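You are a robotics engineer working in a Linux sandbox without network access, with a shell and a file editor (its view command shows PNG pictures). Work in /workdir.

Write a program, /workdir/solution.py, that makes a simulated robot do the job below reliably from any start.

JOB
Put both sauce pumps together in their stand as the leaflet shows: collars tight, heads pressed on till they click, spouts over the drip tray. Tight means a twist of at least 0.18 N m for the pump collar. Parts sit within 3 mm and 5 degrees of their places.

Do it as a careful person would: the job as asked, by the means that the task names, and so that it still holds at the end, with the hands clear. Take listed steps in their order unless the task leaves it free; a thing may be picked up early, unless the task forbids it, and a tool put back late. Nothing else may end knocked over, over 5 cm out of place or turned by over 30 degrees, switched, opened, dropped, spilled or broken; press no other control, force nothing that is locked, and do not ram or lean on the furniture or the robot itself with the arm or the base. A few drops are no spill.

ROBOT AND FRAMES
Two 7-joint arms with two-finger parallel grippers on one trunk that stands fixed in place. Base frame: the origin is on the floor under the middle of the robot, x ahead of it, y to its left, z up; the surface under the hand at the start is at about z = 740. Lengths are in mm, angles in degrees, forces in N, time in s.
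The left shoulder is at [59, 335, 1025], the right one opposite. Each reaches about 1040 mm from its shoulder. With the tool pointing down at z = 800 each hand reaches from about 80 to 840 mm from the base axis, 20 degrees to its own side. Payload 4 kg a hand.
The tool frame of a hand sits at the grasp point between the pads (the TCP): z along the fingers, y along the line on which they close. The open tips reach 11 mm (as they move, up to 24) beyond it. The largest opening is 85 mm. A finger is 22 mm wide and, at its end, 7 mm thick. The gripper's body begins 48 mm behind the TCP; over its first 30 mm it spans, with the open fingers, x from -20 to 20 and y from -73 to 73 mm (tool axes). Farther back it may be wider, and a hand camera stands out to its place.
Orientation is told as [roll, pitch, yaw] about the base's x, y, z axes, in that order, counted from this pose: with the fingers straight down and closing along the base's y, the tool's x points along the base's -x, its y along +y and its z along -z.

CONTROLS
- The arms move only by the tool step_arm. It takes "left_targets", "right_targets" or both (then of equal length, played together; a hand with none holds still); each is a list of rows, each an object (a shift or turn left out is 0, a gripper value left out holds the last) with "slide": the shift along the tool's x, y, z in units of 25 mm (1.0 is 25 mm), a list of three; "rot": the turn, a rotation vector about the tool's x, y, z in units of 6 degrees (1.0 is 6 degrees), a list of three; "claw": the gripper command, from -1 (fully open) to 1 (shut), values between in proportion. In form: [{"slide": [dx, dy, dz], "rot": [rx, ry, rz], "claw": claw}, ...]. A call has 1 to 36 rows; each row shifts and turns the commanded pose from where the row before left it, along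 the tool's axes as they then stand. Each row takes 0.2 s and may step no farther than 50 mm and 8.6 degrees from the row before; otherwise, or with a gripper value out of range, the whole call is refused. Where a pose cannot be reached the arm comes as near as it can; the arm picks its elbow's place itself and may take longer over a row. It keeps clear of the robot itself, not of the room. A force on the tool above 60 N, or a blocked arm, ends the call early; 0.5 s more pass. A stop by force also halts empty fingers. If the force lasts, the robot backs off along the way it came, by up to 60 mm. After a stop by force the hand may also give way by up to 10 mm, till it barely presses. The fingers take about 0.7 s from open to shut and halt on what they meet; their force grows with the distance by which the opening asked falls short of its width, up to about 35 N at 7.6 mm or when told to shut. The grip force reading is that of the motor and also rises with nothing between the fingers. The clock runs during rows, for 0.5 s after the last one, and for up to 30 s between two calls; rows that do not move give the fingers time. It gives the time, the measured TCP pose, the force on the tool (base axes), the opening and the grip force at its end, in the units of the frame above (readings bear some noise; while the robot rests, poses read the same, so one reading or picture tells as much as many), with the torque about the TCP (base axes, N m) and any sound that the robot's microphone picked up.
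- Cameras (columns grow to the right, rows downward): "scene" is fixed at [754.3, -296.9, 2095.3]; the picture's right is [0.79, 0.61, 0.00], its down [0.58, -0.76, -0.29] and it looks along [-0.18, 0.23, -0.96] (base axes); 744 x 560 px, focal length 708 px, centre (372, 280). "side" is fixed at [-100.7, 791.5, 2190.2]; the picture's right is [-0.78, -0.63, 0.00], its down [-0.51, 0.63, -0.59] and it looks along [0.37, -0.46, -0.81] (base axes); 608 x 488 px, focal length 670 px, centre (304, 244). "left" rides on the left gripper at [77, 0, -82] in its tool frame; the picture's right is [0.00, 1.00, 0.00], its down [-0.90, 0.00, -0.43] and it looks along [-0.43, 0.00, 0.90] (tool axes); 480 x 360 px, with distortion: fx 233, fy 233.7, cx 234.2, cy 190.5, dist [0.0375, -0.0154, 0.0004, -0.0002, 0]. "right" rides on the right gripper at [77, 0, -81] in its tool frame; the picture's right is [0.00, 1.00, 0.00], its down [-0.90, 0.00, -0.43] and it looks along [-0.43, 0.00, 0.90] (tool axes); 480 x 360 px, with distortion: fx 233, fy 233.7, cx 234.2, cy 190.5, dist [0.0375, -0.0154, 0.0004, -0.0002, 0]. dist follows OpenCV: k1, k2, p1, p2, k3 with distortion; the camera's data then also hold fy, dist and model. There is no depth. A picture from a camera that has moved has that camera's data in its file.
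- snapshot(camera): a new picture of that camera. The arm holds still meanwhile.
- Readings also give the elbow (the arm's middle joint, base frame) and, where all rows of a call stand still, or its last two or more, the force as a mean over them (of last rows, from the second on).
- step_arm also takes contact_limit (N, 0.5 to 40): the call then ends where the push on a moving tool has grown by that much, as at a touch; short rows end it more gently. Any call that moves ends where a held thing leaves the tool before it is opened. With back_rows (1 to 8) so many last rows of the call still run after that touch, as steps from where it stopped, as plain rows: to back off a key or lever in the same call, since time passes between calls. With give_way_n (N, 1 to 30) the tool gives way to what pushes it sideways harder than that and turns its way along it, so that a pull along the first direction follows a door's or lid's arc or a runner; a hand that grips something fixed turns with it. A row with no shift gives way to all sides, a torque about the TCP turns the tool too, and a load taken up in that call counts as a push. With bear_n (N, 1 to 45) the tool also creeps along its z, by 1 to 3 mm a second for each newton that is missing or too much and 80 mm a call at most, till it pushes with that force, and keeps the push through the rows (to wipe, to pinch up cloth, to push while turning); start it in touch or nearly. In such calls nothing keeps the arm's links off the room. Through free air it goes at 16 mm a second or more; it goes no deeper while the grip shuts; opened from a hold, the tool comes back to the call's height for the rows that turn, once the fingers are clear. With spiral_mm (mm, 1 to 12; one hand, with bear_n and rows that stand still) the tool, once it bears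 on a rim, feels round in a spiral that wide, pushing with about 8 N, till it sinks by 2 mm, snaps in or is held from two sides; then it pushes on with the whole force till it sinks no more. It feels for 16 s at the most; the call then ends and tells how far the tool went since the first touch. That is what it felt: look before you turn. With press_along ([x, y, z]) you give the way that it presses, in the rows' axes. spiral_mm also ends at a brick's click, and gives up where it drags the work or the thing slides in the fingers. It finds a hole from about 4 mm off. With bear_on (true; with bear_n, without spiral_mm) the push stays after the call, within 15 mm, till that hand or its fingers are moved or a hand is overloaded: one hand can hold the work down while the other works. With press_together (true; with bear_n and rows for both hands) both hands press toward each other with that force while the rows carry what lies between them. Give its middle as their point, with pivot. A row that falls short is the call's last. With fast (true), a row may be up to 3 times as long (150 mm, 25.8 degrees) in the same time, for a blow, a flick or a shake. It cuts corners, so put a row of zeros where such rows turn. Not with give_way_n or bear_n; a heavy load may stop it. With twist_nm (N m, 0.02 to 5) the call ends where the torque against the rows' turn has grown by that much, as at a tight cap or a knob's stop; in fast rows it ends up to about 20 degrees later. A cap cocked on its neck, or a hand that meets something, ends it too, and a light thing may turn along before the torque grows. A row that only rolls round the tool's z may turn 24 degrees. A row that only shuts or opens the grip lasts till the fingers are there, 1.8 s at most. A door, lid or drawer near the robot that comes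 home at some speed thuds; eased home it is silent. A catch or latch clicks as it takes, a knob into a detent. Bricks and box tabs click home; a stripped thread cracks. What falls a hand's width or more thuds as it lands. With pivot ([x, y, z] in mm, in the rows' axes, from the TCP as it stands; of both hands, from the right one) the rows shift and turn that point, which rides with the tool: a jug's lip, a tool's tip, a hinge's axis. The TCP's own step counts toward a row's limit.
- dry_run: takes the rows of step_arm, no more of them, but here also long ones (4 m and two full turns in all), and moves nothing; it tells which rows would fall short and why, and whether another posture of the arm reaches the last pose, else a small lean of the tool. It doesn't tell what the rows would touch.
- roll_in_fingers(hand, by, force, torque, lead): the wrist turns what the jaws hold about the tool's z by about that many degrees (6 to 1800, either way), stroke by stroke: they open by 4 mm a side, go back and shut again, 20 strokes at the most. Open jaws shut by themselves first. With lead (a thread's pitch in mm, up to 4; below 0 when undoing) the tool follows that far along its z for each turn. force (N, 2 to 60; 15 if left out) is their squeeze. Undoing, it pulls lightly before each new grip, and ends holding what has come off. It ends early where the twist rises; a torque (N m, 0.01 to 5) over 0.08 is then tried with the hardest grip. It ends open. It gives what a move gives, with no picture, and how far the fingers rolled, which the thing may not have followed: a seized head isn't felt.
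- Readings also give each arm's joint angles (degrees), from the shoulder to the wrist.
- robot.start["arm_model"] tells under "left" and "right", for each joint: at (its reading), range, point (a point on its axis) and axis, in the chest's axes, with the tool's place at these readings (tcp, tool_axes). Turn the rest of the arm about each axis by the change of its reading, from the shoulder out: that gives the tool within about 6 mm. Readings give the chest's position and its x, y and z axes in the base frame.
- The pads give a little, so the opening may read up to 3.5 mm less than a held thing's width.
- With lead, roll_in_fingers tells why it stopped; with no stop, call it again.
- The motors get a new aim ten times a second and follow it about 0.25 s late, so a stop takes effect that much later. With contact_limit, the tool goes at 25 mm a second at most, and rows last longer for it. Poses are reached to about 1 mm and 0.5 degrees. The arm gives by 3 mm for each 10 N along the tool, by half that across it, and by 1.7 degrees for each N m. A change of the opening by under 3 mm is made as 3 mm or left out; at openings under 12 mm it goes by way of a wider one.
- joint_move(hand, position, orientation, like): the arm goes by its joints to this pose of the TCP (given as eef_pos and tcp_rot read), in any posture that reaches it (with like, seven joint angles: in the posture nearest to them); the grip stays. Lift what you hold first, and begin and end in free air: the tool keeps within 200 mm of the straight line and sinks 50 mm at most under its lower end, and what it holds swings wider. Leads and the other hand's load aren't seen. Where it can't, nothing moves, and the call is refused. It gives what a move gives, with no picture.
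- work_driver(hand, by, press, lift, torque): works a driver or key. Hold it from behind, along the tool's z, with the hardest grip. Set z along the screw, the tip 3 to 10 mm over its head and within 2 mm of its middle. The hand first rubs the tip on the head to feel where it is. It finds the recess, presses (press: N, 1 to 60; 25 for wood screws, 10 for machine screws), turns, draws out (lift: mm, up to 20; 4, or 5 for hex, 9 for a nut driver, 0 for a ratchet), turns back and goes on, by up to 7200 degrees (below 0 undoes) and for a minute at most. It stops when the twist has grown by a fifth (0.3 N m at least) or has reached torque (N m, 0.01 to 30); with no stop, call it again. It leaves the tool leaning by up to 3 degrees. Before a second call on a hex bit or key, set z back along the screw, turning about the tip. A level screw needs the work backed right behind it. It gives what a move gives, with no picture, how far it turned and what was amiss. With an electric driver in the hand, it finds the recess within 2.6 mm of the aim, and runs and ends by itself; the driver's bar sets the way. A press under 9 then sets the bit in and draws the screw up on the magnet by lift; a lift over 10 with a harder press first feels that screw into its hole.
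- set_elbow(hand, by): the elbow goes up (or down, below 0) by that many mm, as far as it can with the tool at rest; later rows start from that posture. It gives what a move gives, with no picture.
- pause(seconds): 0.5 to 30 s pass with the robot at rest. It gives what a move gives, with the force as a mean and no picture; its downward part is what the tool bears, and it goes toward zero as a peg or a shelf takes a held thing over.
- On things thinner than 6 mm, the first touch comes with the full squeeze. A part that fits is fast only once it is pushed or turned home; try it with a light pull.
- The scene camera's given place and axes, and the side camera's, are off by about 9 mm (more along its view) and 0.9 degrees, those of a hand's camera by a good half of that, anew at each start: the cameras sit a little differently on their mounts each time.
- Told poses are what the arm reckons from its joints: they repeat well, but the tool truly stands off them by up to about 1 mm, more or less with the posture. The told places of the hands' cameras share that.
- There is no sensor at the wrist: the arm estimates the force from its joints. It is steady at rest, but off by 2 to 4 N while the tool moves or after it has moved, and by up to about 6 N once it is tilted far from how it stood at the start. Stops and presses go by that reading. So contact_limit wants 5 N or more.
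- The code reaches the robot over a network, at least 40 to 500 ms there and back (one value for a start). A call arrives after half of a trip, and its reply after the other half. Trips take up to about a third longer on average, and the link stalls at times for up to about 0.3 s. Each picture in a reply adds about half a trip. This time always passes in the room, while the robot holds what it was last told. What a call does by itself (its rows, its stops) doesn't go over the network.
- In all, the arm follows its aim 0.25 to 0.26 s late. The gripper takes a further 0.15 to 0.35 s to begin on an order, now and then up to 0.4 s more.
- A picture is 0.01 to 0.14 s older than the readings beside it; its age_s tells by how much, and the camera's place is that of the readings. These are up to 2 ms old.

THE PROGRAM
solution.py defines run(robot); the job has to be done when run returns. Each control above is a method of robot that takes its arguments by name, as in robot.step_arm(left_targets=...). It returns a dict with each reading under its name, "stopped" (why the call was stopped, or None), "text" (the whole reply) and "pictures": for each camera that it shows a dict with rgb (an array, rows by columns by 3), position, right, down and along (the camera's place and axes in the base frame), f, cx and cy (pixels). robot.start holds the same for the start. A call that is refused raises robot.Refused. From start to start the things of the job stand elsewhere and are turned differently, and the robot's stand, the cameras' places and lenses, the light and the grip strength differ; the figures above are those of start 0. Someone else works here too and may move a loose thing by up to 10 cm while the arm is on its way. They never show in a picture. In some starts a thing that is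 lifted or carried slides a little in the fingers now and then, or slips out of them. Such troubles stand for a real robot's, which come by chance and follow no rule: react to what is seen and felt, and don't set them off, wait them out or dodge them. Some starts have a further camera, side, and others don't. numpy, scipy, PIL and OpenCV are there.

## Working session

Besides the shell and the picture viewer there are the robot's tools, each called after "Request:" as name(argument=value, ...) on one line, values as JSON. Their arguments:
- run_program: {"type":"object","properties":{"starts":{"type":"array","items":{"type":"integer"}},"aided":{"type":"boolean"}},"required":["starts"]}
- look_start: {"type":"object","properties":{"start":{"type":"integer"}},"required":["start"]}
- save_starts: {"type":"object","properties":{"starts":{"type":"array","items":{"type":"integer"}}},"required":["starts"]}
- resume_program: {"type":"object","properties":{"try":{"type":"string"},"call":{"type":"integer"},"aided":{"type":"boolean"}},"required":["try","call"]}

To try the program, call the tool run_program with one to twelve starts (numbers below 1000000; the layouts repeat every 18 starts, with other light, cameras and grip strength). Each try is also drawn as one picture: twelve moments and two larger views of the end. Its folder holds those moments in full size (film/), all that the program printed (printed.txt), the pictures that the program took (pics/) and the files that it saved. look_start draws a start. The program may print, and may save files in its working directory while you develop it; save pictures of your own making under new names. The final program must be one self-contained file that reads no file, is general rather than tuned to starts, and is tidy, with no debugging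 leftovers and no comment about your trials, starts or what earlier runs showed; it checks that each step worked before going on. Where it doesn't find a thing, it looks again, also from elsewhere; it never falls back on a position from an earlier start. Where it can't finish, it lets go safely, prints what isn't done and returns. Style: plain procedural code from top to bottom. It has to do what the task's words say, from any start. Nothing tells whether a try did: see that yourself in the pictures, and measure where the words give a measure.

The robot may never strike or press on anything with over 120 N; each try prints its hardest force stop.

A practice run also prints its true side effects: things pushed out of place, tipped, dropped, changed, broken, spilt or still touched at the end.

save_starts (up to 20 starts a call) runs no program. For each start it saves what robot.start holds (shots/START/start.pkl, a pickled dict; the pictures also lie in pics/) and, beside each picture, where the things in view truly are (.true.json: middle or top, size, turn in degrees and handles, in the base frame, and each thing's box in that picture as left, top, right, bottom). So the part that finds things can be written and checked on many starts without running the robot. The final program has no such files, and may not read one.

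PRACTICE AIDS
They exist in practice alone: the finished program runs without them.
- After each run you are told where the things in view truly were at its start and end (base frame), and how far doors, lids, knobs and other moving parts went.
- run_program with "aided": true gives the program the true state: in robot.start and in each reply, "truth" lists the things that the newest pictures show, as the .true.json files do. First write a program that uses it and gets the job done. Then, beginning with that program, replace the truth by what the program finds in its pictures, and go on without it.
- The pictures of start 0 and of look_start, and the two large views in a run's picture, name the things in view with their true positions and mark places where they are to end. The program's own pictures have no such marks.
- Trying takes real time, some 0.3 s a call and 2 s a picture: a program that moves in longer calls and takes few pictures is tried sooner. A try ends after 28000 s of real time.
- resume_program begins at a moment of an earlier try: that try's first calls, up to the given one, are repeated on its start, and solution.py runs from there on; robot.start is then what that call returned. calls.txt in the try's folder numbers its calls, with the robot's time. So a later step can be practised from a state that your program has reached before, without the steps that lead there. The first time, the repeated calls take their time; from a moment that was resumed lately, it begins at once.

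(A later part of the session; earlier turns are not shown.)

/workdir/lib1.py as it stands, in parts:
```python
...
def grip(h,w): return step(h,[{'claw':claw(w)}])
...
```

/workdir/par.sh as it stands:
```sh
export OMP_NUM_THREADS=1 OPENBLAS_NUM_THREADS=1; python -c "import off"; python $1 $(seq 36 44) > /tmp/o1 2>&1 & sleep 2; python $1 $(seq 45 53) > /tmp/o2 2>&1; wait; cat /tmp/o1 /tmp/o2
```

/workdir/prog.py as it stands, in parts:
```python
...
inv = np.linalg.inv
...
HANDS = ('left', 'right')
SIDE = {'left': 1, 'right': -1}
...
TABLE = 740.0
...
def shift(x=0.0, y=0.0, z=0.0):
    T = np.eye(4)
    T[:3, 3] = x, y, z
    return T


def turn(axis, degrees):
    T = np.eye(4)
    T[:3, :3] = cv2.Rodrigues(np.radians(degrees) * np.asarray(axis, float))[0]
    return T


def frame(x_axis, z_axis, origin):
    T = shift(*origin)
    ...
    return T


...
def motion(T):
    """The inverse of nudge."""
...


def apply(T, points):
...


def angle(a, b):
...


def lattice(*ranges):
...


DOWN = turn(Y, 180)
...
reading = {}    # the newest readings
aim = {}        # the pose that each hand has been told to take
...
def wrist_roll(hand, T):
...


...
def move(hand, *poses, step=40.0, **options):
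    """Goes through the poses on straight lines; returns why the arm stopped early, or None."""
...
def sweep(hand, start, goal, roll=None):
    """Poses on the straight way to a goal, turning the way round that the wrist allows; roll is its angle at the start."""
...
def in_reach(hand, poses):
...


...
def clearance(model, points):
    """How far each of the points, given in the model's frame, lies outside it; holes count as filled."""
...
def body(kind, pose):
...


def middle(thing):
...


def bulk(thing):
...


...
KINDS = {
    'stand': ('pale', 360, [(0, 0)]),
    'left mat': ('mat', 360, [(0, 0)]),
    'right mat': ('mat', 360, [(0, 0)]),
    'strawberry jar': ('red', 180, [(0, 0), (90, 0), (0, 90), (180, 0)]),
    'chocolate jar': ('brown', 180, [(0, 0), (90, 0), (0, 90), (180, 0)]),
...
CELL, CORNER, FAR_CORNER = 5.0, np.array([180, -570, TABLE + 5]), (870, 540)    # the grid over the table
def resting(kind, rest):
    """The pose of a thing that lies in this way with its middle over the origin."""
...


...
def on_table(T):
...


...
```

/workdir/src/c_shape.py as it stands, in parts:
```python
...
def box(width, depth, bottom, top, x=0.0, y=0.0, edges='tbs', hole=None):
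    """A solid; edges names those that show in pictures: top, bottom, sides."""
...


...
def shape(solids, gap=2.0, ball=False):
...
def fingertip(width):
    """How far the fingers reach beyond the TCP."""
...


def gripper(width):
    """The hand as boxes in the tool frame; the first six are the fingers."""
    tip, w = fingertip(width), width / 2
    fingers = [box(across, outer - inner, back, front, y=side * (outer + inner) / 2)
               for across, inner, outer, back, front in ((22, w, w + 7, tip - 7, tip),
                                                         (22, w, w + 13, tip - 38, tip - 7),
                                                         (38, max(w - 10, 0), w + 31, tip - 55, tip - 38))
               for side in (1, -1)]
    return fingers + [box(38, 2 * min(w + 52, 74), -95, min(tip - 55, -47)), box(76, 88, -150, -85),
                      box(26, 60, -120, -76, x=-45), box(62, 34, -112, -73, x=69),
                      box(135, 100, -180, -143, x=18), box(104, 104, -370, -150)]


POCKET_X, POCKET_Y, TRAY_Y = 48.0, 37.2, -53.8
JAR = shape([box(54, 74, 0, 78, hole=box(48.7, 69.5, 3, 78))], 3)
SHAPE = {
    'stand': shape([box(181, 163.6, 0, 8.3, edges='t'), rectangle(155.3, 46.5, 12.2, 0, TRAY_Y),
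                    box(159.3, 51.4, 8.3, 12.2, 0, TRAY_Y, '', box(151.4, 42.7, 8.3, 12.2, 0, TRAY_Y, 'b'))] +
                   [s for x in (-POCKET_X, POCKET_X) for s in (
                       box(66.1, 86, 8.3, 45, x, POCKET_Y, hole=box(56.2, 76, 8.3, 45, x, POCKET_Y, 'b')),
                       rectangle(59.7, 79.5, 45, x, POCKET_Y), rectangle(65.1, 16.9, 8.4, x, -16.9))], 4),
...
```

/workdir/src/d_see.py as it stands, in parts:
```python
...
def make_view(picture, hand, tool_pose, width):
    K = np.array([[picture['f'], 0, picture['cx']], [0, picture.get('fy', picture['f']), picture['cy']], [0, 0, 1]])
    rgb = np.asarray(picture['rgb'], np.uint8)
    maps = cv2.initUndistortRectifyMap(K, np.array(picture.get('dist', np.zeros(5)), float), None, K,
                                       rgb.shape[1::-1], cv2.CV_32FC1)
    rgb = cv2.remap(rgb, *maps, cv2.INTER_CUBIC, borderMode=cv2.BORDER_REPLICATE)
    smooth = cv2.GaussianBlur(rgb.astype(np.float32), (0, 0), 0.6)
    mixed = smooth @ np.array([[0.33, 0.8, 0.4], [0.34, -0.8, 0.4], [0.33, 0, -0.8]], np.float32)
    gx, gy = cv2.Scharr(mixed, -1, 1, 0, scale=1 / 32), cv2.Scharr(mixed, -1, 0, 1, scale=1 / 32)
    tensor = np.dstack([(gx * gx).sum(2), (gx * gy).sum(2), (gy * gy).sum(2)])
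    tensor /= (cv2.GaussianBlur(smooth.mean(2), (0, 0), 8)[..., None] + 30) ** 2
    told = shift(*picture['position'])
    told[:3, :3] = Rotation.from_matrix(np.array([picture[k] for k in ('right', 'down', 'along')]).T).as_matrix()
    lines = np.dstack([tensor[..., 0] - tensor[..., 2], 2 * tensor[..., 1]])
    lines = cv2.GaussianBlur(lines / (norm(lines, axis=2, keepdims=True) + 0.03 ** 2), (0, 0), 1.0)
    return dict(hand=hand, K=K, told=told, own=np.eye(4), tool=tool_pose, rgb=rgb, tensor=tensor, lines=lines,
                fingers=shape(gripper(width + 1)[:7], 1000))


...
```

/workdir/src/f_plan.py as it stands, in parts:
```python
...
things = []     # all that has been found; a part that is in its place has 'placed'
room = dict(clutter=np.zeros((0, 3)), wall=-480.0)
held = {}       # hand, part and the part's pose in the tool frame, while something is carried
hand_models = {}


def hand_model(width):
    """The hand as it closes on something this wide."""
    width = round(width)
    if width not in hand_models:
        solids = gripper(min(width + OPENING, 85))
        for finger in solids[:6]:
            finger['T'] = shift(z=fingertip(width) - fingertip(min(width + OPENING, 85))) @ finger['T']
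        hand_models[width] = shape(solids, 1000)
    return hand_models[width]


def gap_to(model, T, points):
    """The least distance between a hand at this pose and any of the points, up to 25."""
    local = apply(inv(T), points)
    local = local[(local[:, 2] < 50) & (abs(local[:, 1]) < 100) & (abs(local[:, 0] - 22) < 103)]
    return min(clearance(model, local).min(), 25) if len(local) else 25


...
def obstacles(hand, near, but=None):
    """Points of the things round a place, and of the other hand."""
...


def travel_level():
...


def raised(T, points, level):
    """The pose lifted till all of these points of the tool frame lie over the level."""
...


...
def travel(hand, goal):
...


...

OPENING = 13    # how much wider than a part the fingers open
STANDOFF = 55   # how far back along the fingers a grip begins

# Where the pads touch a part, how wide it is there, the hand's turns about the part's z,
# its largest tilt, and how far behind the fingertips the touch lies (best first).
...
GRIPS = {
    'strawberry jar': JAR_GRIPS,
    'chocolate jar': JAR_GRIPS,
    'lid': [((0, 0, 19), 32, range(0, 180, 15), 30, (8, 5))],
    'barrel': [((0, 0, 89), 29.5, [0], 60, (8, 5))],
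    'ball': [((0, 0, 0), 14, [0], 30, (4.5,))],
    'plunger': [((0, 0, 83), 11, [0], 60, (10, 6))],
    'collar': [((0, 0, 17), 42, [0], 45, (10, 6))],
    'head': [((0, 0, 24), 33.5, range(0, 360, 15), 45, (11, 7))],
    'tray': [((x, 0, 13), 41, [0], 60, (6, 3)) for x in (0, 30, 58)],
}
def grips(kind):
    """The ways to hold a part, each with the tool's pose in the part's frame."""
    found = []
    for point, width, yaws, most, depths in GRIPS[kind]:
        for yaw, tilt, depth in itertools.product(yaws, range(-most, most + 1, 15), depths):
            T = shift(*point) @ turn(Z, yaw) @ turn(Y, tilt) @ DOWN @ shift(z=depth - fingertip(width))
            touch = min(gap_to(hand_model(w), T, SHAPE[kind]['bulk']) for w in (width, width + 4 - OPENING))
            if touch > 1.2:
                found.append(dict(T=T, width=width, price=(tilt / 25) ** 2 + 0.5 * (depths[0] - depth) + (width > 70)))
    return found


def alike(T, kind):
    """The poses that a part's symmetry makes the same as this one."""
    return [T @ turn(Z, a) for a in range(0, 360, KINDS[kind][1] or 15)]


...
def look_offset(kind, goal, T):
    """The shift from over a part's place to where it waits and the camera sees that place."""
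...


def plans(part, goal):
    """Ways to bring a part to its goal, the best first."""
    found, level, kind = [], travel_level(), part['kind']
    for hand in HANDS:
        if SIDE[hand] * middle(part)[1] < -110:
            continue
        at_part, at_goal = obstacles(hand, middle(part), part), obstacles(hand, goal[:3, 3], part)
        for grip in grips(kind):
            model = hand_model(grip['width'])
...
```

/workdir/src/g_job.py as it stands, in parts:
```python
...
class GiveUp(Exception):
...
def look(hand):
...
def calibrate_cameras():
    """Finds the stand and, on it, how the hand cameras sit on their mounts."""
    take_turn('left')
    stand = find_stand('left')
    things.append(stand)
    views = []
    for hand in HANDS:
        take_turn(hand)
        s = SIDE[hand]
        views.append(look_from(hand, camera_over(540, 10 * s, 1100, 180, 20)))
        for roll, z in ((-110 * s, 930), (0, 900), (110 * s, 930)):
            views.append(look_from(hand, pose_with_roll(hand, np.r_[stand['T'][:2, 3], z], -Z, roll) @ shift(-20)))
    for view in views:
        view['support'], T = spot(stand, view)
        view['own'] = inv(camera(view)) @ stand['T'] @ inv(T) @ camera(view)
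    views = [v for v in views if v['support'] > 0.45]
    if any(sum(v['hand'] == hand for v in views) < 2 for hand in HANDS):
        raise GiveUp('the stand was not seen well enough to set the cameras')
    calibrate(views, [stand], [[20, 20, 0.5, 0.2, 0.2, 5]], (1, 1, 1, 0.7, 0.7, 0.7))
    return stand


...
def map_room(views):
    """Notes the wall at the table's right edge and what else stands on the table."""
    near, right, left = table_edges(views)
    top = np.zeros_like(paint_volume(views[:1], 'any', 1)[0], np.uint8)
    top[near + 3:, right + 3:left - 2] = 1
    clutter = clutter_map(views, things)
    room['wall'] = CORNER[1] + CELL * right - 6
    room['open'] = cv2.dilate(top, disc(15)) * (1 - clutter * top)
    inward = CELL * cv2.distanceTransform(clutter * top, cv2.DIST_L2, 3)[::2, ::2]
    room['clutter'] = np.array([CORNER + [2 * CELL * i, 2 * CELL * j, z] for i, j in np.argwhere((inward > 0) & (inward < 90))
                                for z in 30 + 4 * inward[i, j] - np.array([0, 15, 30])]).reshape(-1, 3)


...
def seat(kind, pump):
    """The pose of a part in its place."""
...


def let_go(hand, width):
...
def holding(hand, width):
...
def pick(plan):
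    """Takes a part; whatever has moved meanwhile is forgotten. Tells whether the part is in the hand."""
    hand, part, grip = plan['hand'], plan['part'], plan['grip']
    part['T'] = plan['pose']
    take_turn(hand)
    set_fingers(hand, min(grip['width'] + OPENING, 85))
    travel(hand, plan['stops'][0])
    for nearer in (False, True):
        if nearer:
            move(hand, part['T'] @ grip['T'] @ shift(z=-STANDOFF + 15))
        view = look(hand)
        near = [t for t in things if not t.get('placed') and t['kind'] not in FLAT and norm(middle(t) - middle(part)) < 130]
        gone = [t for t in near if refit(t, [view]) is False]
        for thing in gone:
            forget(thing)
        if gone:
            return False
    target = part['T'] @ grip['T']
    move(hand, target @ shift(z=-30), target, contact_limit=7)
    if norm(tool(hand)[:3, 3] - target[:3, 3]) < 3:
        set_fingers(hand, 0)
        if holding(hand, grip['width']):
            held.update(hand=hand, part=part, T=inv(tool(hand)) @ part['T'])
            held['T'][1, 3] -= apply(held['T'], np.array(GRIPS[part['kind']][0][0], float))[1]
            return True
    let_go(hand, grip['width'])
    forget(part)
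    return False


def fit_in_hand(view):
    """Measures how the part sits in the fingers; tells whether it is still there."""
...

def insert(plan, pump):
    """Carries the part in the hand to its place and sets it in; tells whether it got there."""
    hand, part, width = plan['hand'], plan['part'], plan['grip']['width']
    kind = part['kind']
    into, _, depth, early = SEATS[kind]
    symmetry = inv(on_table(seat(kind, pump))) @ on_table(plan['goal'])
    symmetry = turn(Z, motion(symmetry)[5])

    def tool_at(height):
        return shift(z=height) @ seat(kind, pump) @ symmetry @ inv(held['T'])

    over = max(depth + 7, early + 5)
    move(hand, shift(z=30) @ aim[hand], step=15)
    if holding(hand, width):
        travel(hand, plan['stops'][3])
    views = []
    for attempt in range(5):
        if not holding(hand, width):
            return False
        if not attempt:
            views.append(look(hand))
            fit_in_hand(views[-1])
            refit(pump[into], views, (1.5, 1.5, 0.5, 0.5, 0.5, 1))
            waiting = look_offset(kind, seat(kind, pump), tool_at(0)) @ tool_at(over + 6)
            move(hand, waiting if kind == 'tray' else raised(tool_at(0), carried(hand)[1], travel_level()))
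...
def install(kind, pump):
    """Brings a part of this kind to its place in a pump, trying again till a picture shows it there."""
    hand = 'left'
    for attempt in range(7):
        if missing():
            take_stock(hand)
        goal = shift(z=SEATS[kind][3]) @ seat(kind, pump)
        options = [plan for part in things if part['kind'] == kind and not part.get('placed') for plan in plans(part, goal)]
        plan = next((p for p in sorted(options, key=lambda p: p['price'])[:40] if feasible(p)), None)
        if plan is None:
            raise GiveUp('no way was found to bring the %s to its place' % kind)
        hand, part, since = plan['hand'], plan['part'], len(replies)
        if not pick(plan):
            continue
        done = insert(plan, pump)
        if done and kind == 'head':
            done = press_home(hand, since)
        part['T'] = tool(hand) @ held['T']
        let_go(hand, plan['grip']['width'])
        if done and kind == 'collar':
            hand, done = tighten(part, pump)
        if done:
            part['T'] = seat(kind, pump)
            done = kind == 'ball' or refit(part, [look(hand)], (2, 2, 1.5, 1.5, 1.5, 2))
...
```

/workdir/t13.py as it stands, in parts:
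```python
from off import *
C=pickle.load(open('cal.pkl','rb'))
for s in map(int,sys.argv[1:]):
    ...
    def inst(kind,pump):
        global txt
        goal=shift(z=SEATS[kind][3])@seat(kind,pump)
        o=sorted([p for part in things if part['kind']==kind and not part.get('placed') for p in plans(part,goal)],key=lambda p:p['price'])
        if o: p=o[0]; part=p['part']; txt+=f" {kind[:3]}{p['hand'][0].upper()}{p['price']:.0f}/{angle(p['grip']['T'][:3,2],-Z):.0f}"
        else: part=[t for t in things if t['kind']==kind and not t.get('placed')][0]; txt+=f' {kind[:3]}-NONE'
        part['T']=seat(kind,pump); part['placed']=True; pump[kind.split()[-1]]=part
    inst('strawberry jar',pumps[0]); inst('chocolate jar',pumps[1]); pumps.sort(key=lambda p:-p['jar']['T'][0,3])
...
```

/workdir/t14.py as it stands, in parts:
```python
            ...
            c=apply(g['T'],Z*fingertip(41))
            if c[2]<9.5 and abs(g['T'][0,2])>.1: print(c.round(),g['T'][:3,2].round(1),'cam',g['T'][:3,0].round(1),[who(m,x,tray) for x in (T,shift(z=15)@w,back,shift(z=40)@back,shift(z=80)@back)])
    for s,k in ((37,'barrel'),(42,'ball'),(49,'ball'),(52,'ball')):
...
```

```bash
cd /workdir && python - <<'E'
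s=open('src/f_plan.py').read()
s=s.replace("[((0, 0, 89), 29.5, [0], 60, (8, 5))]","[((0, 0, 89), 29.5, [0], 90, (8, 5))]")
s=s.replace("[((0, 0, 83), 11, [0], 60, (10, 6))]","[((0, 0, 83), 11, [0], 90, (10, 6))]")
s=s.replace("[((0, 0, 0), 14, [0], 30, (4.5,))]","[((x, 0, 0), 14, [0], 15, (4.5, 3)) for x in (0, 6, -6)]")
s=s.replace("[((x, 0, 13), 41, [0], 60, (6, 3)) for x in (0, 30, 58)]","[((x, 0, 12), 41, [0, 180], 60, (6, 3)) for x in (52, 64)]")
s=s.replace("for point, width, yaws, most, depths in GRIPS[kind]:","for rank, (point, width, yaws, most, depths) in enumerate(GRIPS[kind]):")
s=s.replace("dict(T=T, width=width, price=(tilt / 25) ** 2 + 0.5 * (depths[0] - depth) + (width > 70))","dict(T=T, width=width, point=np.array(point, float),\n                                  price=(tilt / 25) ** 2 + depths[0] - depth + 2 * (rank > 0))")
open('src/f_plan.py','w').write(s)
s=open('src/g_job.py').read()
s=s.replace("apply(held['T'], np.array(GRIPS[part['kind']][0][0], float))[1]","apply(held['T'], grip['point'])[1]")
open('src/g_job.py','w').write(s)
s=open('t14.py').read()
s=s.replace("if c[2]<9.5 and abs(g['T'][0,2])>.1","if g['T'][0,2]<-.4")
open('t14.py','w').write(s)
E
python t14.py
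```

```text
[49.  0.  7.] [-0.5  0.  -0.9] cam [-0.9  0.   0.5] ['-15.3head', '19.8Fstand', '12.0lid', '21.6lid', '17.1head']
[50.  0.  9.] [-0.5  0.  -0.9] cam [-0.9  0.   0.5] ['-14.6head', '21.5Fstand', '12.0lid', '23.4lid', '17.5head']
[48.  0.  8.] [-0.7  0.  -0.7] cam [-0.7  0.   0.7] ['-6.0stand', '18.6Fstand', '16.6chocol', '21.2lid', '25.0ball']
[50.  0. 10.] [-0.7  0.  -0.7] cam [-0.7  0.   0.7] ['-4.0chocol', '20.3Fstand', '17.7chocol', '23.0lid', '25.0ball']
[47.  0.  9.] [-0.9  0.  -0.5] cam [-0.5  0.   0.9] ['-5.5stand', '17.0Fstand', '18.1stand', '22.3lid', '25.0ball']
[49.  0. 10.] [-0.9  0.  -0.5] cam [-0.5  0.   0.9] ['-2.5stand', '18.2Fstand', '20.1stand', '24.2lid', '25.0ball']
[47.  0.  9.] [-0.9  0.  -0.5] cam [ 0.5 -0.  -0.9] ['-21.1table', '-6.1table', '-1.6Fright', '22.3lid', '25.0ball']
[49.  0. 10.] [-0.9  0.  -0.5] cam [ 0.5 -0.  -0.9] ['-19.6table', '-4.6table', '-1.2Fright', '24.2lid', '25.0ball']
[48.  0.  8.] [-0.7  0.  -0.7] cam [ 0.7 -0.  -0.7] ['-6.0stand', '18.6Fstand', '16.6chocol', '21.2lid', '25.0ball']
[50.  0. 10.] [-0.7  0.  -0.7] cam [ 0.7 -0.  -0.7] ['-4.0chocol', '20.3Fstand', '17.7chocol', '23.0lid', '25.0ball']
[49.  0.  7.] [-0.5  0.  -0.9] cam [ 0.9 -0.  -0.5] ['-6.6lid', '19.8Fstand', '12.0lid', '21.6lid', '17.1head']
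[50.  0.  9.] [-0.5  0.  -0.9] cam [ 0.9 -0.  -0.5] ['-5.1lid', '21.5Fstand', '12.0lid', '23.4lid', '17.5head']
[61.  0.  7.] [-0.5  0.  -0.9] cam [-0.9  0.   0.5] ['-14.4head', '19.8Fstand', '15.8chocol', '25.0ball', '25.0ball']
[62.  0.  9.] [-0.5  0.  -0.9] cam [-0.9  0.   0.5] ['-14.0head', '21.5Fstand', '16.0lid', '25.0ball', '25.0ball']
[60.  0.  8.] [-0.7  0.  -0.7] cam [-0.7  0.   0.7] ['0.0Fstand', '18.7Fstand', '24.0stand', '25.0ball', '25.0ball']
[62.  0. 10.] [-0.7  0.  -0.7] cam [-0.7  0.   0.7] ['0.3chocol', '20.3Fstand', '25.0ball', '25.0ball', '25.0ball']
[59.  0.  9.] [-0.9  0.  -0.5] cam [-0.5  0.   0.9] ['-0.4Fstand', '17.0Fstand', '25.0ball', '25.0ball', '25.0ball']
[61.  0. 10.] [-0.9  0.  -0.5] cam [-0.5  0.   0.9] ['1.0Fstand', '18.3Fstand', '25.0ball', '25.0ball', '25.0ball']
[59.  0.  9.] [-0.9  0.  -0.5] cam [ 0.5 -0.  -0.9] ['-21.1table', '-6.1table', '0.5Fright', '25.0ball', '25.0ball']
[61.  0. 10.] [-0.9  0.  -0.5] cam [ 0.5 -0.  -0.9] ['-19.6table', '-4.6table', '0.9Fright', '25.0ball', '25.0ball']
[60.  0.  8.] [-0.7  0.  -0.7] cam [ 0.7 -0.  -0.7] ['0.0Fstand', '18.7Fstand', '24.0stand', '25.0ball', '25.0ball']
[62.  0. 10.] [-0.7  0.  -0.7] cam [ 0.7 -0.  -0.7] ['0.3chocol', '20.3Fstand', '25.0ball', '25.0ball', '25.0ball']
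[61.  0.  7.] [-0.5  0.  -0.9] cam [ 0.9 -0.  -0.5] ['-4.0chocol', '19.8Fstand', '15.8chocol', '25.0ball', '25.0ball']
[62.  0.  9.] [-0.5  0.  -0.9] cam [ 0.9 -0.  -0.5] ['-4.0chocol', '21.5Fstand', '16.0lid', '25.0ball', '25.0ball']
37 barrel [661.9 153.3 752.1] [('1.7room', 90), ('1.1table', 90), ('-1.3room', 90), ('-1.8table', 90), ('-2.0room', 90)]
42 ball [ 512.  -213.3  756.9] [('3.8Fright', 0), ('3.8Fright', 0), ('3.8Fright', 0), ('3.8Fright', 0), ('3.8Fright', 0)]
42 ball [443.3 351.  745.9] [('1.8Fleft ', 0), ('1.8Fleft ', 0), ('1.4table', 0), ('1.4table', 0), ('0.2table', 15)]
49 ball [ 665.9 -323.7  745.5] [('2.4table', 0), ('2.4table', 0), ('2.4table', 0), ('2.4table', 0), ('2.4table', 0)]
49 ball [637.1  87.4 747.2] [('4.2table', 0), ('4.2table', 0), ('2.7table', 0), ('2.7table', 0), ('1.4table', 15)]
52 ball [ 515.1 -352.6  756.4] [('3.2Fright', 0), ('3.2Fright', 0), ('3.2Fright', 0), ('3.2Fright', 0), ('3.2Fright', 0)]
52 ball [380.  101.1 754.7] [('1.7Fleft ', 0), ('1.7Fleft ', 0), ('1.7Fleft ', 0), ('1.7Fleft ', 0), ('1.7Fleft ', 0)]
```

```bash
cd /workdir && python - <<'E'
s=open('src/c_shape.py').read()
a=s.index('def gripper('); b=s.index('POCKET_X')
s=s[:a]+'''def gripper(shut, opened):
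    """The space that the hand takes while its fingers go between two openings; the first nine boxes show in its pictures."""
    tip, inner, outer = fingertip(shut), shut / 2, opened / 2
    back = fingertip(opened)
    fingers = [box(across, outer + out - inner + inward, rear, front, y=side * (outer + out + inner - inward) / 2)
               for across, inward, out, rear, front in ((22, 0, 7, back - 7, tip), (22, 0, 13, back - 38, tip - 7),
                                                        (39, 8, 15, back - 55, tip - 38), (27, 0, 31, back - 68, tip - 44))
               for side in (1, -1)]
    return fingers + [box(39, 2 * min(outer + 48, 73), -95, back - 68), box(76, 88, -150, -85),
                      box(26, 60, -120, -76, x=-45), box(62, 34, -112, -73, x=69),
                      box(135, 100, -180, -143, x=18), box(104, 104, -370, -150)]


'''+s[b:]
open('src/c_shape.py','w').write(s)
s=open('src/d_see.py').read()
s=s.replace("gripper(width + 1)[:7]","gripper(width, width + 1)[:9]")
open('src/d_see.py','w').write(s)
s=open('src/f_plan.py').read()
a=s.index('def hand_model('); b=s.index('def gap_to(')
s=s[:a]+'''def hand_model(width, spare=0):
    """The hand as it closes on something this wide, with its pads short of that by spare."""
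    key = round(width), spare
    if key not in hand_models:
        hand_models[key] = shape(gripper(key[0] + spare, min(key[0] + OPENING, 85)), 1000)
    return hand_models[key]


'''+s[b:]
s=s.replace('''            touch = min(gap_to(hand_model(w), T, SHAPE[kind]['bulk']) for w in (width, width + 4 - OPENING))
            if touch > 1.2:''','''            if gap_to(hand_model(width, 4), T, SHAPE[kind]['bulk']) > 1.2:''')
s=s.replace("[((x, 0, 12), 41, [0, 180], 60, (6, 3)) for x in (52, 64)]","[((x, 0, 16.5), 41, [0, 180], 60, (4,)) for x in (56, 65)]")
open('src/f_plan.py','w').write(s)
s=open('src/f_plan.py').read()
s=s.replace("hand_models = {}\n","hand_models = {}\nOPENING = 13    # how much wider than a part the fingers open\n").replace("OPENING = 13    # how much wider than a part the fingers open\nSTANDOFF","STANDOFF")
open('src/f_plan.py','w').write(s)
E
python t14.py | cut -c1-200; sh par.sh t13.py
```

```text
[54.  0. 13.] [-0.5  0.  -0.9] cam [-0.9  0.   0.5] ['-14.0head', '24.2Fstand', '12.1lid', '25.0ball', '20.2head']
[53.  0. 14.] [-0.7  0.  -0.7] cam [-0.7  0.   0.7] ['0.7head', '23.0Fstand', '20.0chocol', '25.0ball', '25.0ball']
[53.  0. 14.] [-0.9  0.  -0.5] cam [-0.5  0.   0.9] ['1.2Fstand', '21.8Fstand', '23.8stand', '25.0ball', '25.0ball']
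[53.  0. 14.] [-0.9  0.  -0.5] cam [ 0.5 -0.  -0.9] ['-15.6table', '-0.6table', '1.8Fright', '25.0ball', '25.0ball']
[53.  0. 14.] [-0.7  0.  -0.7] cam [ 0.7 -0.  -0.7] ['0.7chocol', '23.0Fstand', '20.0chocol', '25.0ball', '25.0ball']
[54.  0. 13.] [-0.5  0.  -0.9] cam [ 0.9 -0.  -0.5] ['-4.0chocol', '24.2Fstand', '12.1lid', '25.0ball', '20.2head']
[63.  0. 13.] [-0.5  0.  -0.9] cam [-0.9  0.   0.5] ['-13.4head', '24.2Fstand', '15.2lid', '25.0ball', '25.0ball']
[62.  0. 14.] [-0.7  0.  -0.7] cam [-0.7  0.   0.7] ['2.1Fstand', '23.0Fstand', '25.0ball', '25.0ball', '25.0ball']
[62.  0. 14.] [-0.9  0.  -0.5] cam [-0.5  0.   0.9] ['1.2Fstand', '21.8Fstand', '25.0ball', '25.0ball', '25.0ball']
[62.  0. 14.] [-0.9  0.  -0.5] cam [ 0.5 -0.  -0.9] ['-15.6table', '-0.6table', '2.0Fright', '25.0ball', '25.0ball']
[62.  0. 14.] [-0.7  0.  -0.7] cam [ 0.7 -0.  -0.7] ['2.1Fstand', '23.0Fstand', '25.0ball', '25.0ball', '25.0ball']
[63.  0. 13.] [-0.5  0.  -0.9] cam [ 0.9 -0.  -0.5] ['0.2chocol', '24.2Fstand', '15.2lid', '25.0ball', '25.0ball']
37 barrel [661.9 153.3 752.1] [('1.7room', 90), ('1.1table', 90), ('-1.3room', 90), ('-1.8table', 90), ('-2.0room', 90)]
42 ball [ 512.  -213.3  756.9] [('3.8Fright', 0), ('3.8Fright', 0), ('3.8Fright', 0), ('3.8Fright', 0), ('3.8Fright', 0)]
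42 ball [443.3 351.  745.9] [('1.8Fleft ', 0), ('1.8Fleft ', 0), ('1.4table', 0), ('1.4table', 0), ('0.2table', 15)]
49 ball [ 665.9 -323.7  745.5] [('2.4table', 0), ('2.4table', 0), ('2.4table', 0), ('2.4table', 0), ('2.4table', 0)]
49 ball [637.1  87.4 747.2] [('4.2table', 0), ('4.2table', 0), ('2.7table', 0), ('2.7table', 0), ('1.4table', 15)]
52 ball [ 515.1 -352.6  756.4] [('3.2Fright', 0), ('3.2Fright', 0), ('3.2Fright', 0), ('3.2Fright', 0), ('3.2Fright', 0)]
52 ball [380.  101.1 754.7] [('1.7Fleft ', 0), ('1.7Fleft ', 0), ('1.7Fleft ', 0), ('1.7Fleft ', 0), ('1.7Fleft ', 0)]
36  strL1/15 choR2/15 lidL3/0 lidR1/0 barL5/15 barR3/0 balL12/0 balR10/0 pluL1/15 pluR1/15 colR6/15 colL3/0 heaR2/15 heaL1/15 traR19/45 19
37  strL0/0 choR1/15 lidR1/0 lidL1/0 barR2/0 bar-NONE balL10/0 balR12/0 pluL0/0 pluR0/0 colL3/0 colR4/0 heaL2/15 heaR3/0 traR15/45 18
38  strL0/0 choR0/0 lidL1/0 lidR1/0 barL2/0 barR3/0 balR8/0 balL9/0 pluR0/0 pluL0/0 colL3/0 colR3/0 heaR1/0 heaL2/15 tra-NONE 23
39  strL0/0 choR1/15 lidL1/0 lidR1/0 barR2/0 barL2/0 balL9/0 balR11/0 pluR0/0 pluL1/0 colR3/0 colL4/0 heaL1/0 heaR1/15 traR12/45 23
40  strL1/0 choR2/15 lidR1/0 lidL2/0 barR2/0 barL2/0 balR8/0 balL9/0 pluR0/0 pluL1/0 colL3/0 colR4/15 heaR2/0 heaL2/15 tra-NONE 23
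41  strL1/0 choR0/0 lidR1/0 lidL1/0 barR2/0 barL2/0 balL8/0 balR9/0 pluR0/0 pluL0/0 colR4/0 colL4/15 heaR1/15 heaL1/15 tra-NONE 24
42  strL1/0 choR0/0 lidL1/0 lidR3/0 barR2/0 barL2/0 balR8/0 balL14/0 pluL0/0 pluR0/0 colL3/0 colR4/0 heaR1/0 heaL2/0 traR19/45 19
43  strL0/0 choR0/0 lidL1/0 lidR1/0 barL2/0 barR2/0 balL10/0 balR10/0 pluR1/0 pluL1/15 colL3/0 colR4/0 heaL1/15 heaR1/15 tra-NONE 21
44  strL0/0 choR0/0 lidL1/0 lidR1/0 barR2/0 barL2/0 balL9/0 balR10/0 pluL0/0 pluR0/0 colL3/0 colR4/0 heaR1/15 heaL2/0 tra-NONE 23
45  strL3/15 choR0/0 lidR1/0 lidL3/0 barR2/0 barL5/15 balR8/0 balR8/0 pluL0/0 pluR0/0 colL3/0 colR3/0 heaR1/0 heaL3/30 traR12/45 26
46  strL4/15 choR0/0 lidL1/0 lidR2/0 barR2/0 barL3/0 balR8/0 balL9/0 pluR0/0 pluL1/15 colR3/0 colL4/0 heaR2/0 heaL1/15 tra-NONE 20
47  strL0/0 choR0/0 lidR1/0 lidL1/0 barR2/0 barL2/0 balR8/0 balL9/0 pluL0/0 pluR0/0 colL3/0 colR4/0 heaR1/0 heaL2/15 traR14/45 22
48  strL0/0 choR1/0 lidR1/0 lidL2/0 barL2/0 barR2/0 balL7/0 balR10/0 pluL0/0 pluR1/0 colL3/0 colR4/0 heaL1/15 heaR2/15 tra-NONE 26
49  strL0/0 choR3/15 lidR1/0 lidL1/0 barR2/0 barL2/0 balL10/0 balR10/0 pluR0/0 pluL0/0 colR3/0 colR4/0 heaR1/0 heaL1/15 tra-NONE 23
50  strL1/15 choR0/0 lidR1/0 lidL1/0 barL5/15 bar-NONE balL10/0 balR10/0 pluR0/0 pluL0/0 colR4/0 colL3/15 heaR1/0 heaL1/15 tra-NONE 17
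51  strL0/0 choR1/15 lidR1/0 lidL1/0 barL2/0 barR2/0 balR8/0 balL9/0 pluL0/0 pluR0/0 colL3/0 colR4/0 heaL2/15 heaR2/0 traR17/45 23
52  strL1/15 choR2/15 lidR1/0 lidR3/0 barL2/0 barR2/0 balR9/0 balR11/0 pluR0/0 pluL2/15 colL3/0 colR5/0 heaL2/0 heaR3/15 traR17/45 22
53  strL2/15 choR3/15 lidR1/0 lidL1/0 barR2/0 barL3/0 balL9/0 balR11/0 pluR0/0 pluL1/0 colR3/0 colL5/15 heaR1/0 heaL2/15 traR15/45 23
```

```bash
cd /workdir && python - <<'E'
s=open('src/f_plan.py').read()
a=s.index('def plans(')
s=s[:a]+'''def holds(part, pose, choices, seated=False):
    """For each choice of hand and grip, the best ways to hold the part at this pose, on the table or in its place."""
    found, level, kind = {}, travel_level(), part['kind']
    centre = middle(body(kind, pose))
    points = {hand: obstacles(hand, centre, part) for hand in HANDS}
    for hand, number in choices:
        if SIDE[hand] * centre[1] < -110 and not seated:
            continue
        grip, ways = GRIPS[kind][number], []
        model = hand_model(grip['width'])
        load = np.vstack([model['corners'], apply(inv(grip['T']), SHAPE[kind]['corners'])])
        for same in alike(pose, kind):
            T = same @ grip['T']
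            if T[2, 2] > (0.1 if seated else -0.4):
                continue
            back, waiting = T @ shift(z=-STANDOFF), look_offset(kind, pose, T) @ T if seated else T
            close = [T] if seated else [T, shift(z=45) @ T]
            if seated and kind == 'tray':
                close += [shift(z=15) @ waiting] + [shift(z=z) @ back for z in (0, 40, 80)]
            clear = [raised(back, model['corners'], level), raised(waiting, load, level), raised(T, load, level)]
            cost = price(hand, model, points[hand], close, clear) + 2 * (1 + T[2, 2]) + grip['price'] / 2
            if cost < np.inf:
                ways.append(dict(price=cost, pose=same, tool=T, empty=clear[0], loaded=clear[1], roll=wrist_roll(hand, T)))
        if ways:
            found[hand, number] = sorted(ways, key=lambda way: way['price'])[:4]
    return found


def joined(part, starts, ends):
    """The plans that take a part from one pose to another with one grip, the best first."""
    return sorted([dict(price=a['price'] + b['price'] + abs(a['roll'] - b['roll']) / 200, hand=hand, part=part,
                        grip=GRIPS[part['kind']][number], start=a, end=b)
                   for hand, number in starts if (hand, number) in ends
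                   for a in starts[hand, number] for b in ends[hand, number]], key=lambda plan: plan['price'])


def feasible(plan):
    """Asks the robot whether the arm can go the whole way of a plan."""
    hand, a, b = plan['hand'], plan['start'], plan['end']
    there = sweep(hand, aim[hand], a['empty'], SIDE[hand] * reading[hand + '_joint angles'][6])
    across = sweep(hand, a['loaded'], b['loaded'])
    return in_reach(hand, there[::1 + len(there) // 12] + [a['empty'], a['tool'], a['loaded']] +
                    across[::1 + len(across) // 12] + [b['loaded'], b['tool'], b['empty']])


def free_places(part):
    """Poses in which the part would lie level and apart from all else, in no particular order."""
    kind = part['kind']
    standing = np.vstack([bulk(t) for t in things if t is not part])
    standing = cKDTree(np.vstack([standing[standing[:, 2] > TABLE + 12], bulk(things[0]), room['clutter']])[:, :2])
    rests = [resting(kind, rest) for rest in KINDS[kind][2] if rest[0] != 180]
    places = lattice(range(340, 661, 40), range(-340, 341, 40), range(0, 360, 20), range(len(rests)))
    for x, y, yaw, rest in np.random.default_rng(0).permutation(places):
        pose = shift(x, y, TABLE) @ turn(Z, yaw) @ rests[int(rest)]
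        points = apply(pose, SHAPE[kind]['inside'])
        under = np.min([clearance(SHAPE[t['kind']], apply(inv(t['T']), points * [1, 1, 0] + (TABLE + 5) * Z))
                        for t in things if 'mat' in t['kind']], 0)
        if points[:, 0].min() > room['near'] + 15 and standing.query(points[:, :2])[0].min() > 25:
            if under.max() < -4 or under.min() > 12:
                yield shift(z=10 * (under.max() < 0)) @ pose


def best_of(options, count):
    return sorted(options, key=lambda choice: options[choice][0]['price'])[:count]


def make_plan(parts, goal):
    """The best way to bring one of the parts to the goal, or else to where it can be taken anew for that."""
    choices = list(itertools.product(HANDS, range(len(GRIPS[parts[0]['kind']]))))
    starts = [holds(part, part['T'], choices) for part in parts]
    direct = [plan for part, start in zip(parts, starts) for plan in joined(part, start, holds(part, goal, start, True))]
    for plan in sorted(direct, key=lambda plan: plan['price'])[:40]:
        if feasible(plan):
            return plan
    detours = []
    for part, start in zip(parts, starts):
        ends = holds(part, goal, choices, True)
        for pose in itertools.islice(free_places(part), 150):
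            second = joined(part, holds(part, pose, best_of(ends, 12)), ends)
            first = joined(part, start, holds(part, pose, best_of(start, 12))) if second else []
            detours += [dict(plan, price=plan['price'] + second[0]['price'], detour=True) for plan in first[:3]]
            if len(detours) > 30:
                break
    return next((plan for plan in sorted(detours, key=lambda plan: plan['price']) if feasible(plan)), None)
'''
a=s.index('# Where the pads touch'); b=s.index('def alike(')
s=s[:a]+'''
def grips(kind, point, width, yaws, tilts, depths, extra=0):
    """Ways to hold a part, each with the tool's pose in the part's frame.

    The pads touch at the point, where the part is this wide, one of the depths behind the fingertips.
    The hand is tilted off the part's z by an angle between the two tilts, and turned about it by one of the yaws.
    """
    found = []
    for yaw, tilt, depth in itertools.product(yaws, range(-165, 181, 15), depths):
        T = shift(*point) @ turn(Z, yaw) @ turn(Y, tilt) @ DOWN @ shift(z=depth - fingertip(width))
        if tilts[0] <= abs(tilt) <= tilts[1] and gap_to(hand_model(width, 4), T, SHAPE[kind]['bulk']) > 1.2:
            found.append(dict(T=T, width=width, point=np.array(point, float),
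                              price=min(abs(tilt) / 20, 3) + depths[0] - depth + extra))
    return found


JAR_GRIPS = grips('strawberry jar', (0, 0, 67), 54, [90], (0, 30), [12]) + \\
    grips('strawberry jar', (0, 0, 67), 74, [0], (0, 30), [12], 2)
GRIPS = {
    'strawberry jar': JAR_GRIPS,
    'chocolate jar': JAR_GRIPS,
    'lid': grips('lid', (0, 0, 19), 32, range(0, 180, 15), (0, 30), [8, 5]),
    'barrel': grips('barrel', (0, 0, 89), 29.5, [0], (0, 75), [8, 5]) + grips('barrel', (0, 0, 40), 22, [0], (60, 120), [7], 2),
    'ball': [g for x in (0, 6, -6) for g in grips('ball', (x, 0, 0), 14, [0], (0, 15), [4.5, 3], abs(x) / 3)],
    'plunger': grips('plunger', (0, 0, 83), 11, [0], (0, 90), [10, 6]),
    'collar': grips('collar', (0, 0, 17), 42, [0], (0, 45), [9, 6]),
    'head': grips('head', (0, 0, 24), 33.5, range(0, 360, 15), (0, 45), [11, 7]),
    'tray': grips('tray', (64, 0, 16.5), 41, [0, 180], (45, 60), [4]) +
    [g for x in (0, 45) for g in grips('tray', (x, 0, 12), 41, [0], (0, 15), [6])],
}


'''+s[b:]
open('src/f_plan.py','w').write(s)

s=open('src/g_job.py').read()
s=s.replace("    room['wall'] = CORNER[1] + CELL * right - 6\n","    room['near'], room['wall'] = CORNER[0] + CELL * near, CORNER[1] + CELL * right - 6\n")
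s=s.replace("part['T'] = plan['pose']","part['T'] = plan['start']['pose']").replace("travel(hand, plan['stops'][0])","travel(hand, plan['start']['empty'])").replace("travel(hand, plan['stops'][3])","travel(hand, plan['end']['loaded'])")
s=s.replace('''    symmetry = inv(on_table(seat(kind, pump))) @ on_table(plan['goal'])
    symmetry = turn(Z, motion(symmetry)[5])
''','''    symmetry = turn(Z, motion(inv(seat(kind, pump)) @ plan['end']['pose'])[5])
''')
s=s.replace('''    move(hand, shift(z=30) @ aim[hand], step=15)
    if holding(hand, width):
        travel(hand, plan['end']['loaded'])
    views = []
''','''    views = []
''')
s=s.replace('''def insert(plan, pump):
    """Carries the part in the hand to its place and sets it in; tells whether it got there."""''','''def carry(plan):
    hand, width = plan['hand'], plan['grip']['width']
    move(hand, shift(z=30) @ aim[hand], step=15)
    if holding(hand, width):
        travel(hand, plan['end']['loaded'])
    return holding(hand, width)


def put_down(plan):
    hand = plan['hand']
    fit_in_hand(look(hand))
    T = plan['end']['pose'] @ inv(held['T'])
    move(hand, shift(z=20) @ T)
    move(hand, shift(z=-1) @ T, contact_limit=6)
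    plan['part']['T'] = plan['end']['pose']


def insert(plan, pump):
    """Sets the part in the hand into its place; tells whether it got there."""''')
a=s.index("        options = [plan for part"); b=s.index("        if done and kind == 'head'")
s=s[:a]+'''        parts = [t for t in things if t['kind'] == kind and not t.get('placed')]
        plan = make_plan(parts, goal) if parts else None
        if plan is None:
            raise GiveUp('no way was found to bring the %s to its place' % kind)
        hand, part, since = plan['hand'], plan['part'], len(replies)
        if not pick(plan):
            continue
        done = carry(plan)
        if done and plan.get('detour'):
            put_down(plan)
            let_go(hand, plan['grip']['width'])
            continue
        done = done and insert(plan, pump)
'''+s[b:]
open('src/g_job.py','w').write(s)
s=open('t13.py').read()
a=s.index("        o=sorted("); b=s.index("        part['T']=seat")
s=s[:a]+'''        parts=[part for part in things if part['kind']==kind and not part.get('placed')]; t1=time.time()
        for _ in range(2):
            p=make_plan(parts,goal)
            if p: part=p['part']; txt+=f" {kind[:3]}{p['hand'][0].upper()}{p['price']:.0f}/{angle(p['grip']['T'][:3,2],-Z):.0f}"
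            else: part=parts[0]; txt+=f' {kind[:3]}-NONE'
            if not p or not p.get('detour'): break
            part['T']=p['end']['pose']; txt+=f'>>{middle(part)[:2].round()}({time.time()-t1:.0f}s)'
'''+s[b:]
s=s.replace("from off import *","from off import *\nP.feasible=lambda p:True")
open('t13.py','w').write(s)
E
sh par.sh t13.py
```

```text
36  strL2/15 choR2/15 lidL3/0 lidR1/0 barL5/15 barR3/0 balL12/0 balR10/0 pluL2/15 pluR2/15 colL5/15 colR3/0 heaR3/15 heaL2/15 traR17/45 18
37  strL0/0 choR1/15 lidR1/0 lidL1/0 barR2/0 bar-NONE balL10/0 balR12/0 pluL0/0 pluR0/0 colL3/0 colR4/0 heaL2/15 heaR3/0 traR12/45 67
38  strL0/0 choR0/0 lidL1/0 lidR1/0 barL2/0 barR3/0 balR8/0 balL9/0 pluR0/0 pluL0/0 colL2/0 colR3/0 heaR1/0 heaL2/15 tra-NONE 24
39  strL0/0 choR1/15 lidL1/0 lidR1/0 barR2/0 barL2/0 balL9/0 balR11/0 pluR0/0 pluL1/0 colR3/0 colL3/0 heaL1/0 heaR2/0 traR10/45 20
40  strL1/0 choR2/15 lidR1/0 lidL2/0 barR2/0 barL2/0 balR8/0 balL9/0 pluR0/0 pluL1/0 colL2/0 colR4/15 heaR2/0 heaL2/15 traR20/0>>[ 540. -220.](1s) traR13/45 22
41  strL1/0 choR0/0 lidR1/0 lidL1/0 barR2/0 barL2/0 balL8/0 balR9/0 pluR0/0 pluL0/0 colR3/0 colL4/15 heaR2/15 heaL2/0 traR25/15>>[ 340. -260.](2s) traR11/45 23
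42  strL1/0 choR0/0 lidL1/0 lidR3/0 barR2/0 barL2/0 balR8/0 balL14/0 pluL0/0 pluR0/0 colL2/0 colR3/0 heaR1/0 heaL2/0 traR16/45 17
43  strL0/0 choR0/0 lidL1/0 lidR1/0 barL2/0 barR2/0 balL10/0 balR10/0 pluR1/0 pluL2/15 colL2/0 colR4/0 heaL2/15 heaR2/0 traR23/15>>[ 380. -260.](1s) traR11/45 20
44  strL0/0 choR0/0 lidL1/0 lidR1/0 barR2/0 barL2/0 balL9/0 balR10/0 pluL0/0 pluR0/0 colL3/0 colR4/0 heaL2/0 heaR2/15 traR28/0>>[660. -60.](1s) traL13/45 23
45  strL3/15 choR0/0 lidR1/0 lidL3/0 barR2/0 barL6/15 balR8/0 balR8/0 pluL0/0 pluR0/0 colL2/0 colR3/0 heaR1/0 heaL4/30 traR10/45 27
46  strL5/15 choR0/0 lidL1/0 lidR2/0 barR2/0 barL3/0 balR8/0 balL9/0 pluR0/0 pluL2/15 colR3/0 colL4/0 heaR2/0 heaL2/15 tra-NONE 23
47  strL0/0 choR0/0 lidR1/0 lidL1/0 barR2/0 barL2/0 balR8/0 balL9/0 pluL0/0 pluR0/0 colL3/0 colR3/0 heaR1/0 heaL2/15 traR12/45 22
48  strL0/0 choR1/0 lidR1/0 lidL2/0 barL2/0 barR2/0 balL7/0 balR10/0 pluL0/0 pluR1/0 colL2/0 colR3/0 heaL2/15 heaR2/15 traR21/0>>[620.  20.](2s) traL12/45 27
49  strL0/0 choR3/15 lidR1/0 lidL1/0 barR2/0 barL2/0 balL10/0 balR10/0 pluR0/0 pluL0/0 colR3/0 colR3/0 heaR1/0 heaL2/15 traR20/0>>[ 380. -260.](1s) traR11/45 22
50  strL2/15 choR0/0 lidR1/0 lidL1/0 barL5/15 bar-NONE balL10/0 balR10/0 pluR0/0 pluL0/0 colR3/0 colL3/0 heaR1/0 heaL1/0 tra-NONE 63
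51  strL0/0 choR1/15 lidR1/0 lidL1/0 barL2/0 barR2/0 balR8/0 balL9/0 pluL0/0 pluR0/0 colL2/0 colR3/0 heaR2/0 heaL2/15 traR15/45 19
52  strL1/0 choR2/15 lidR1/0 lidR3/0 barL2/0 barR2/0 balR9/0 balR11/0 pluR0/0 pluL2/15 colL3/0 colR4/0 heaL2/0 heaR4/0 traR14/45 20
53  strL2/15 choR3/15 lidR1/0 lidL1/0 barR2/0 barL3/0 balL9/0 balR11/0 pluR0/0 pluL1/0 colR2/0 colL5/15 heaR1/0 heaL2/15 traR13/45 20
```

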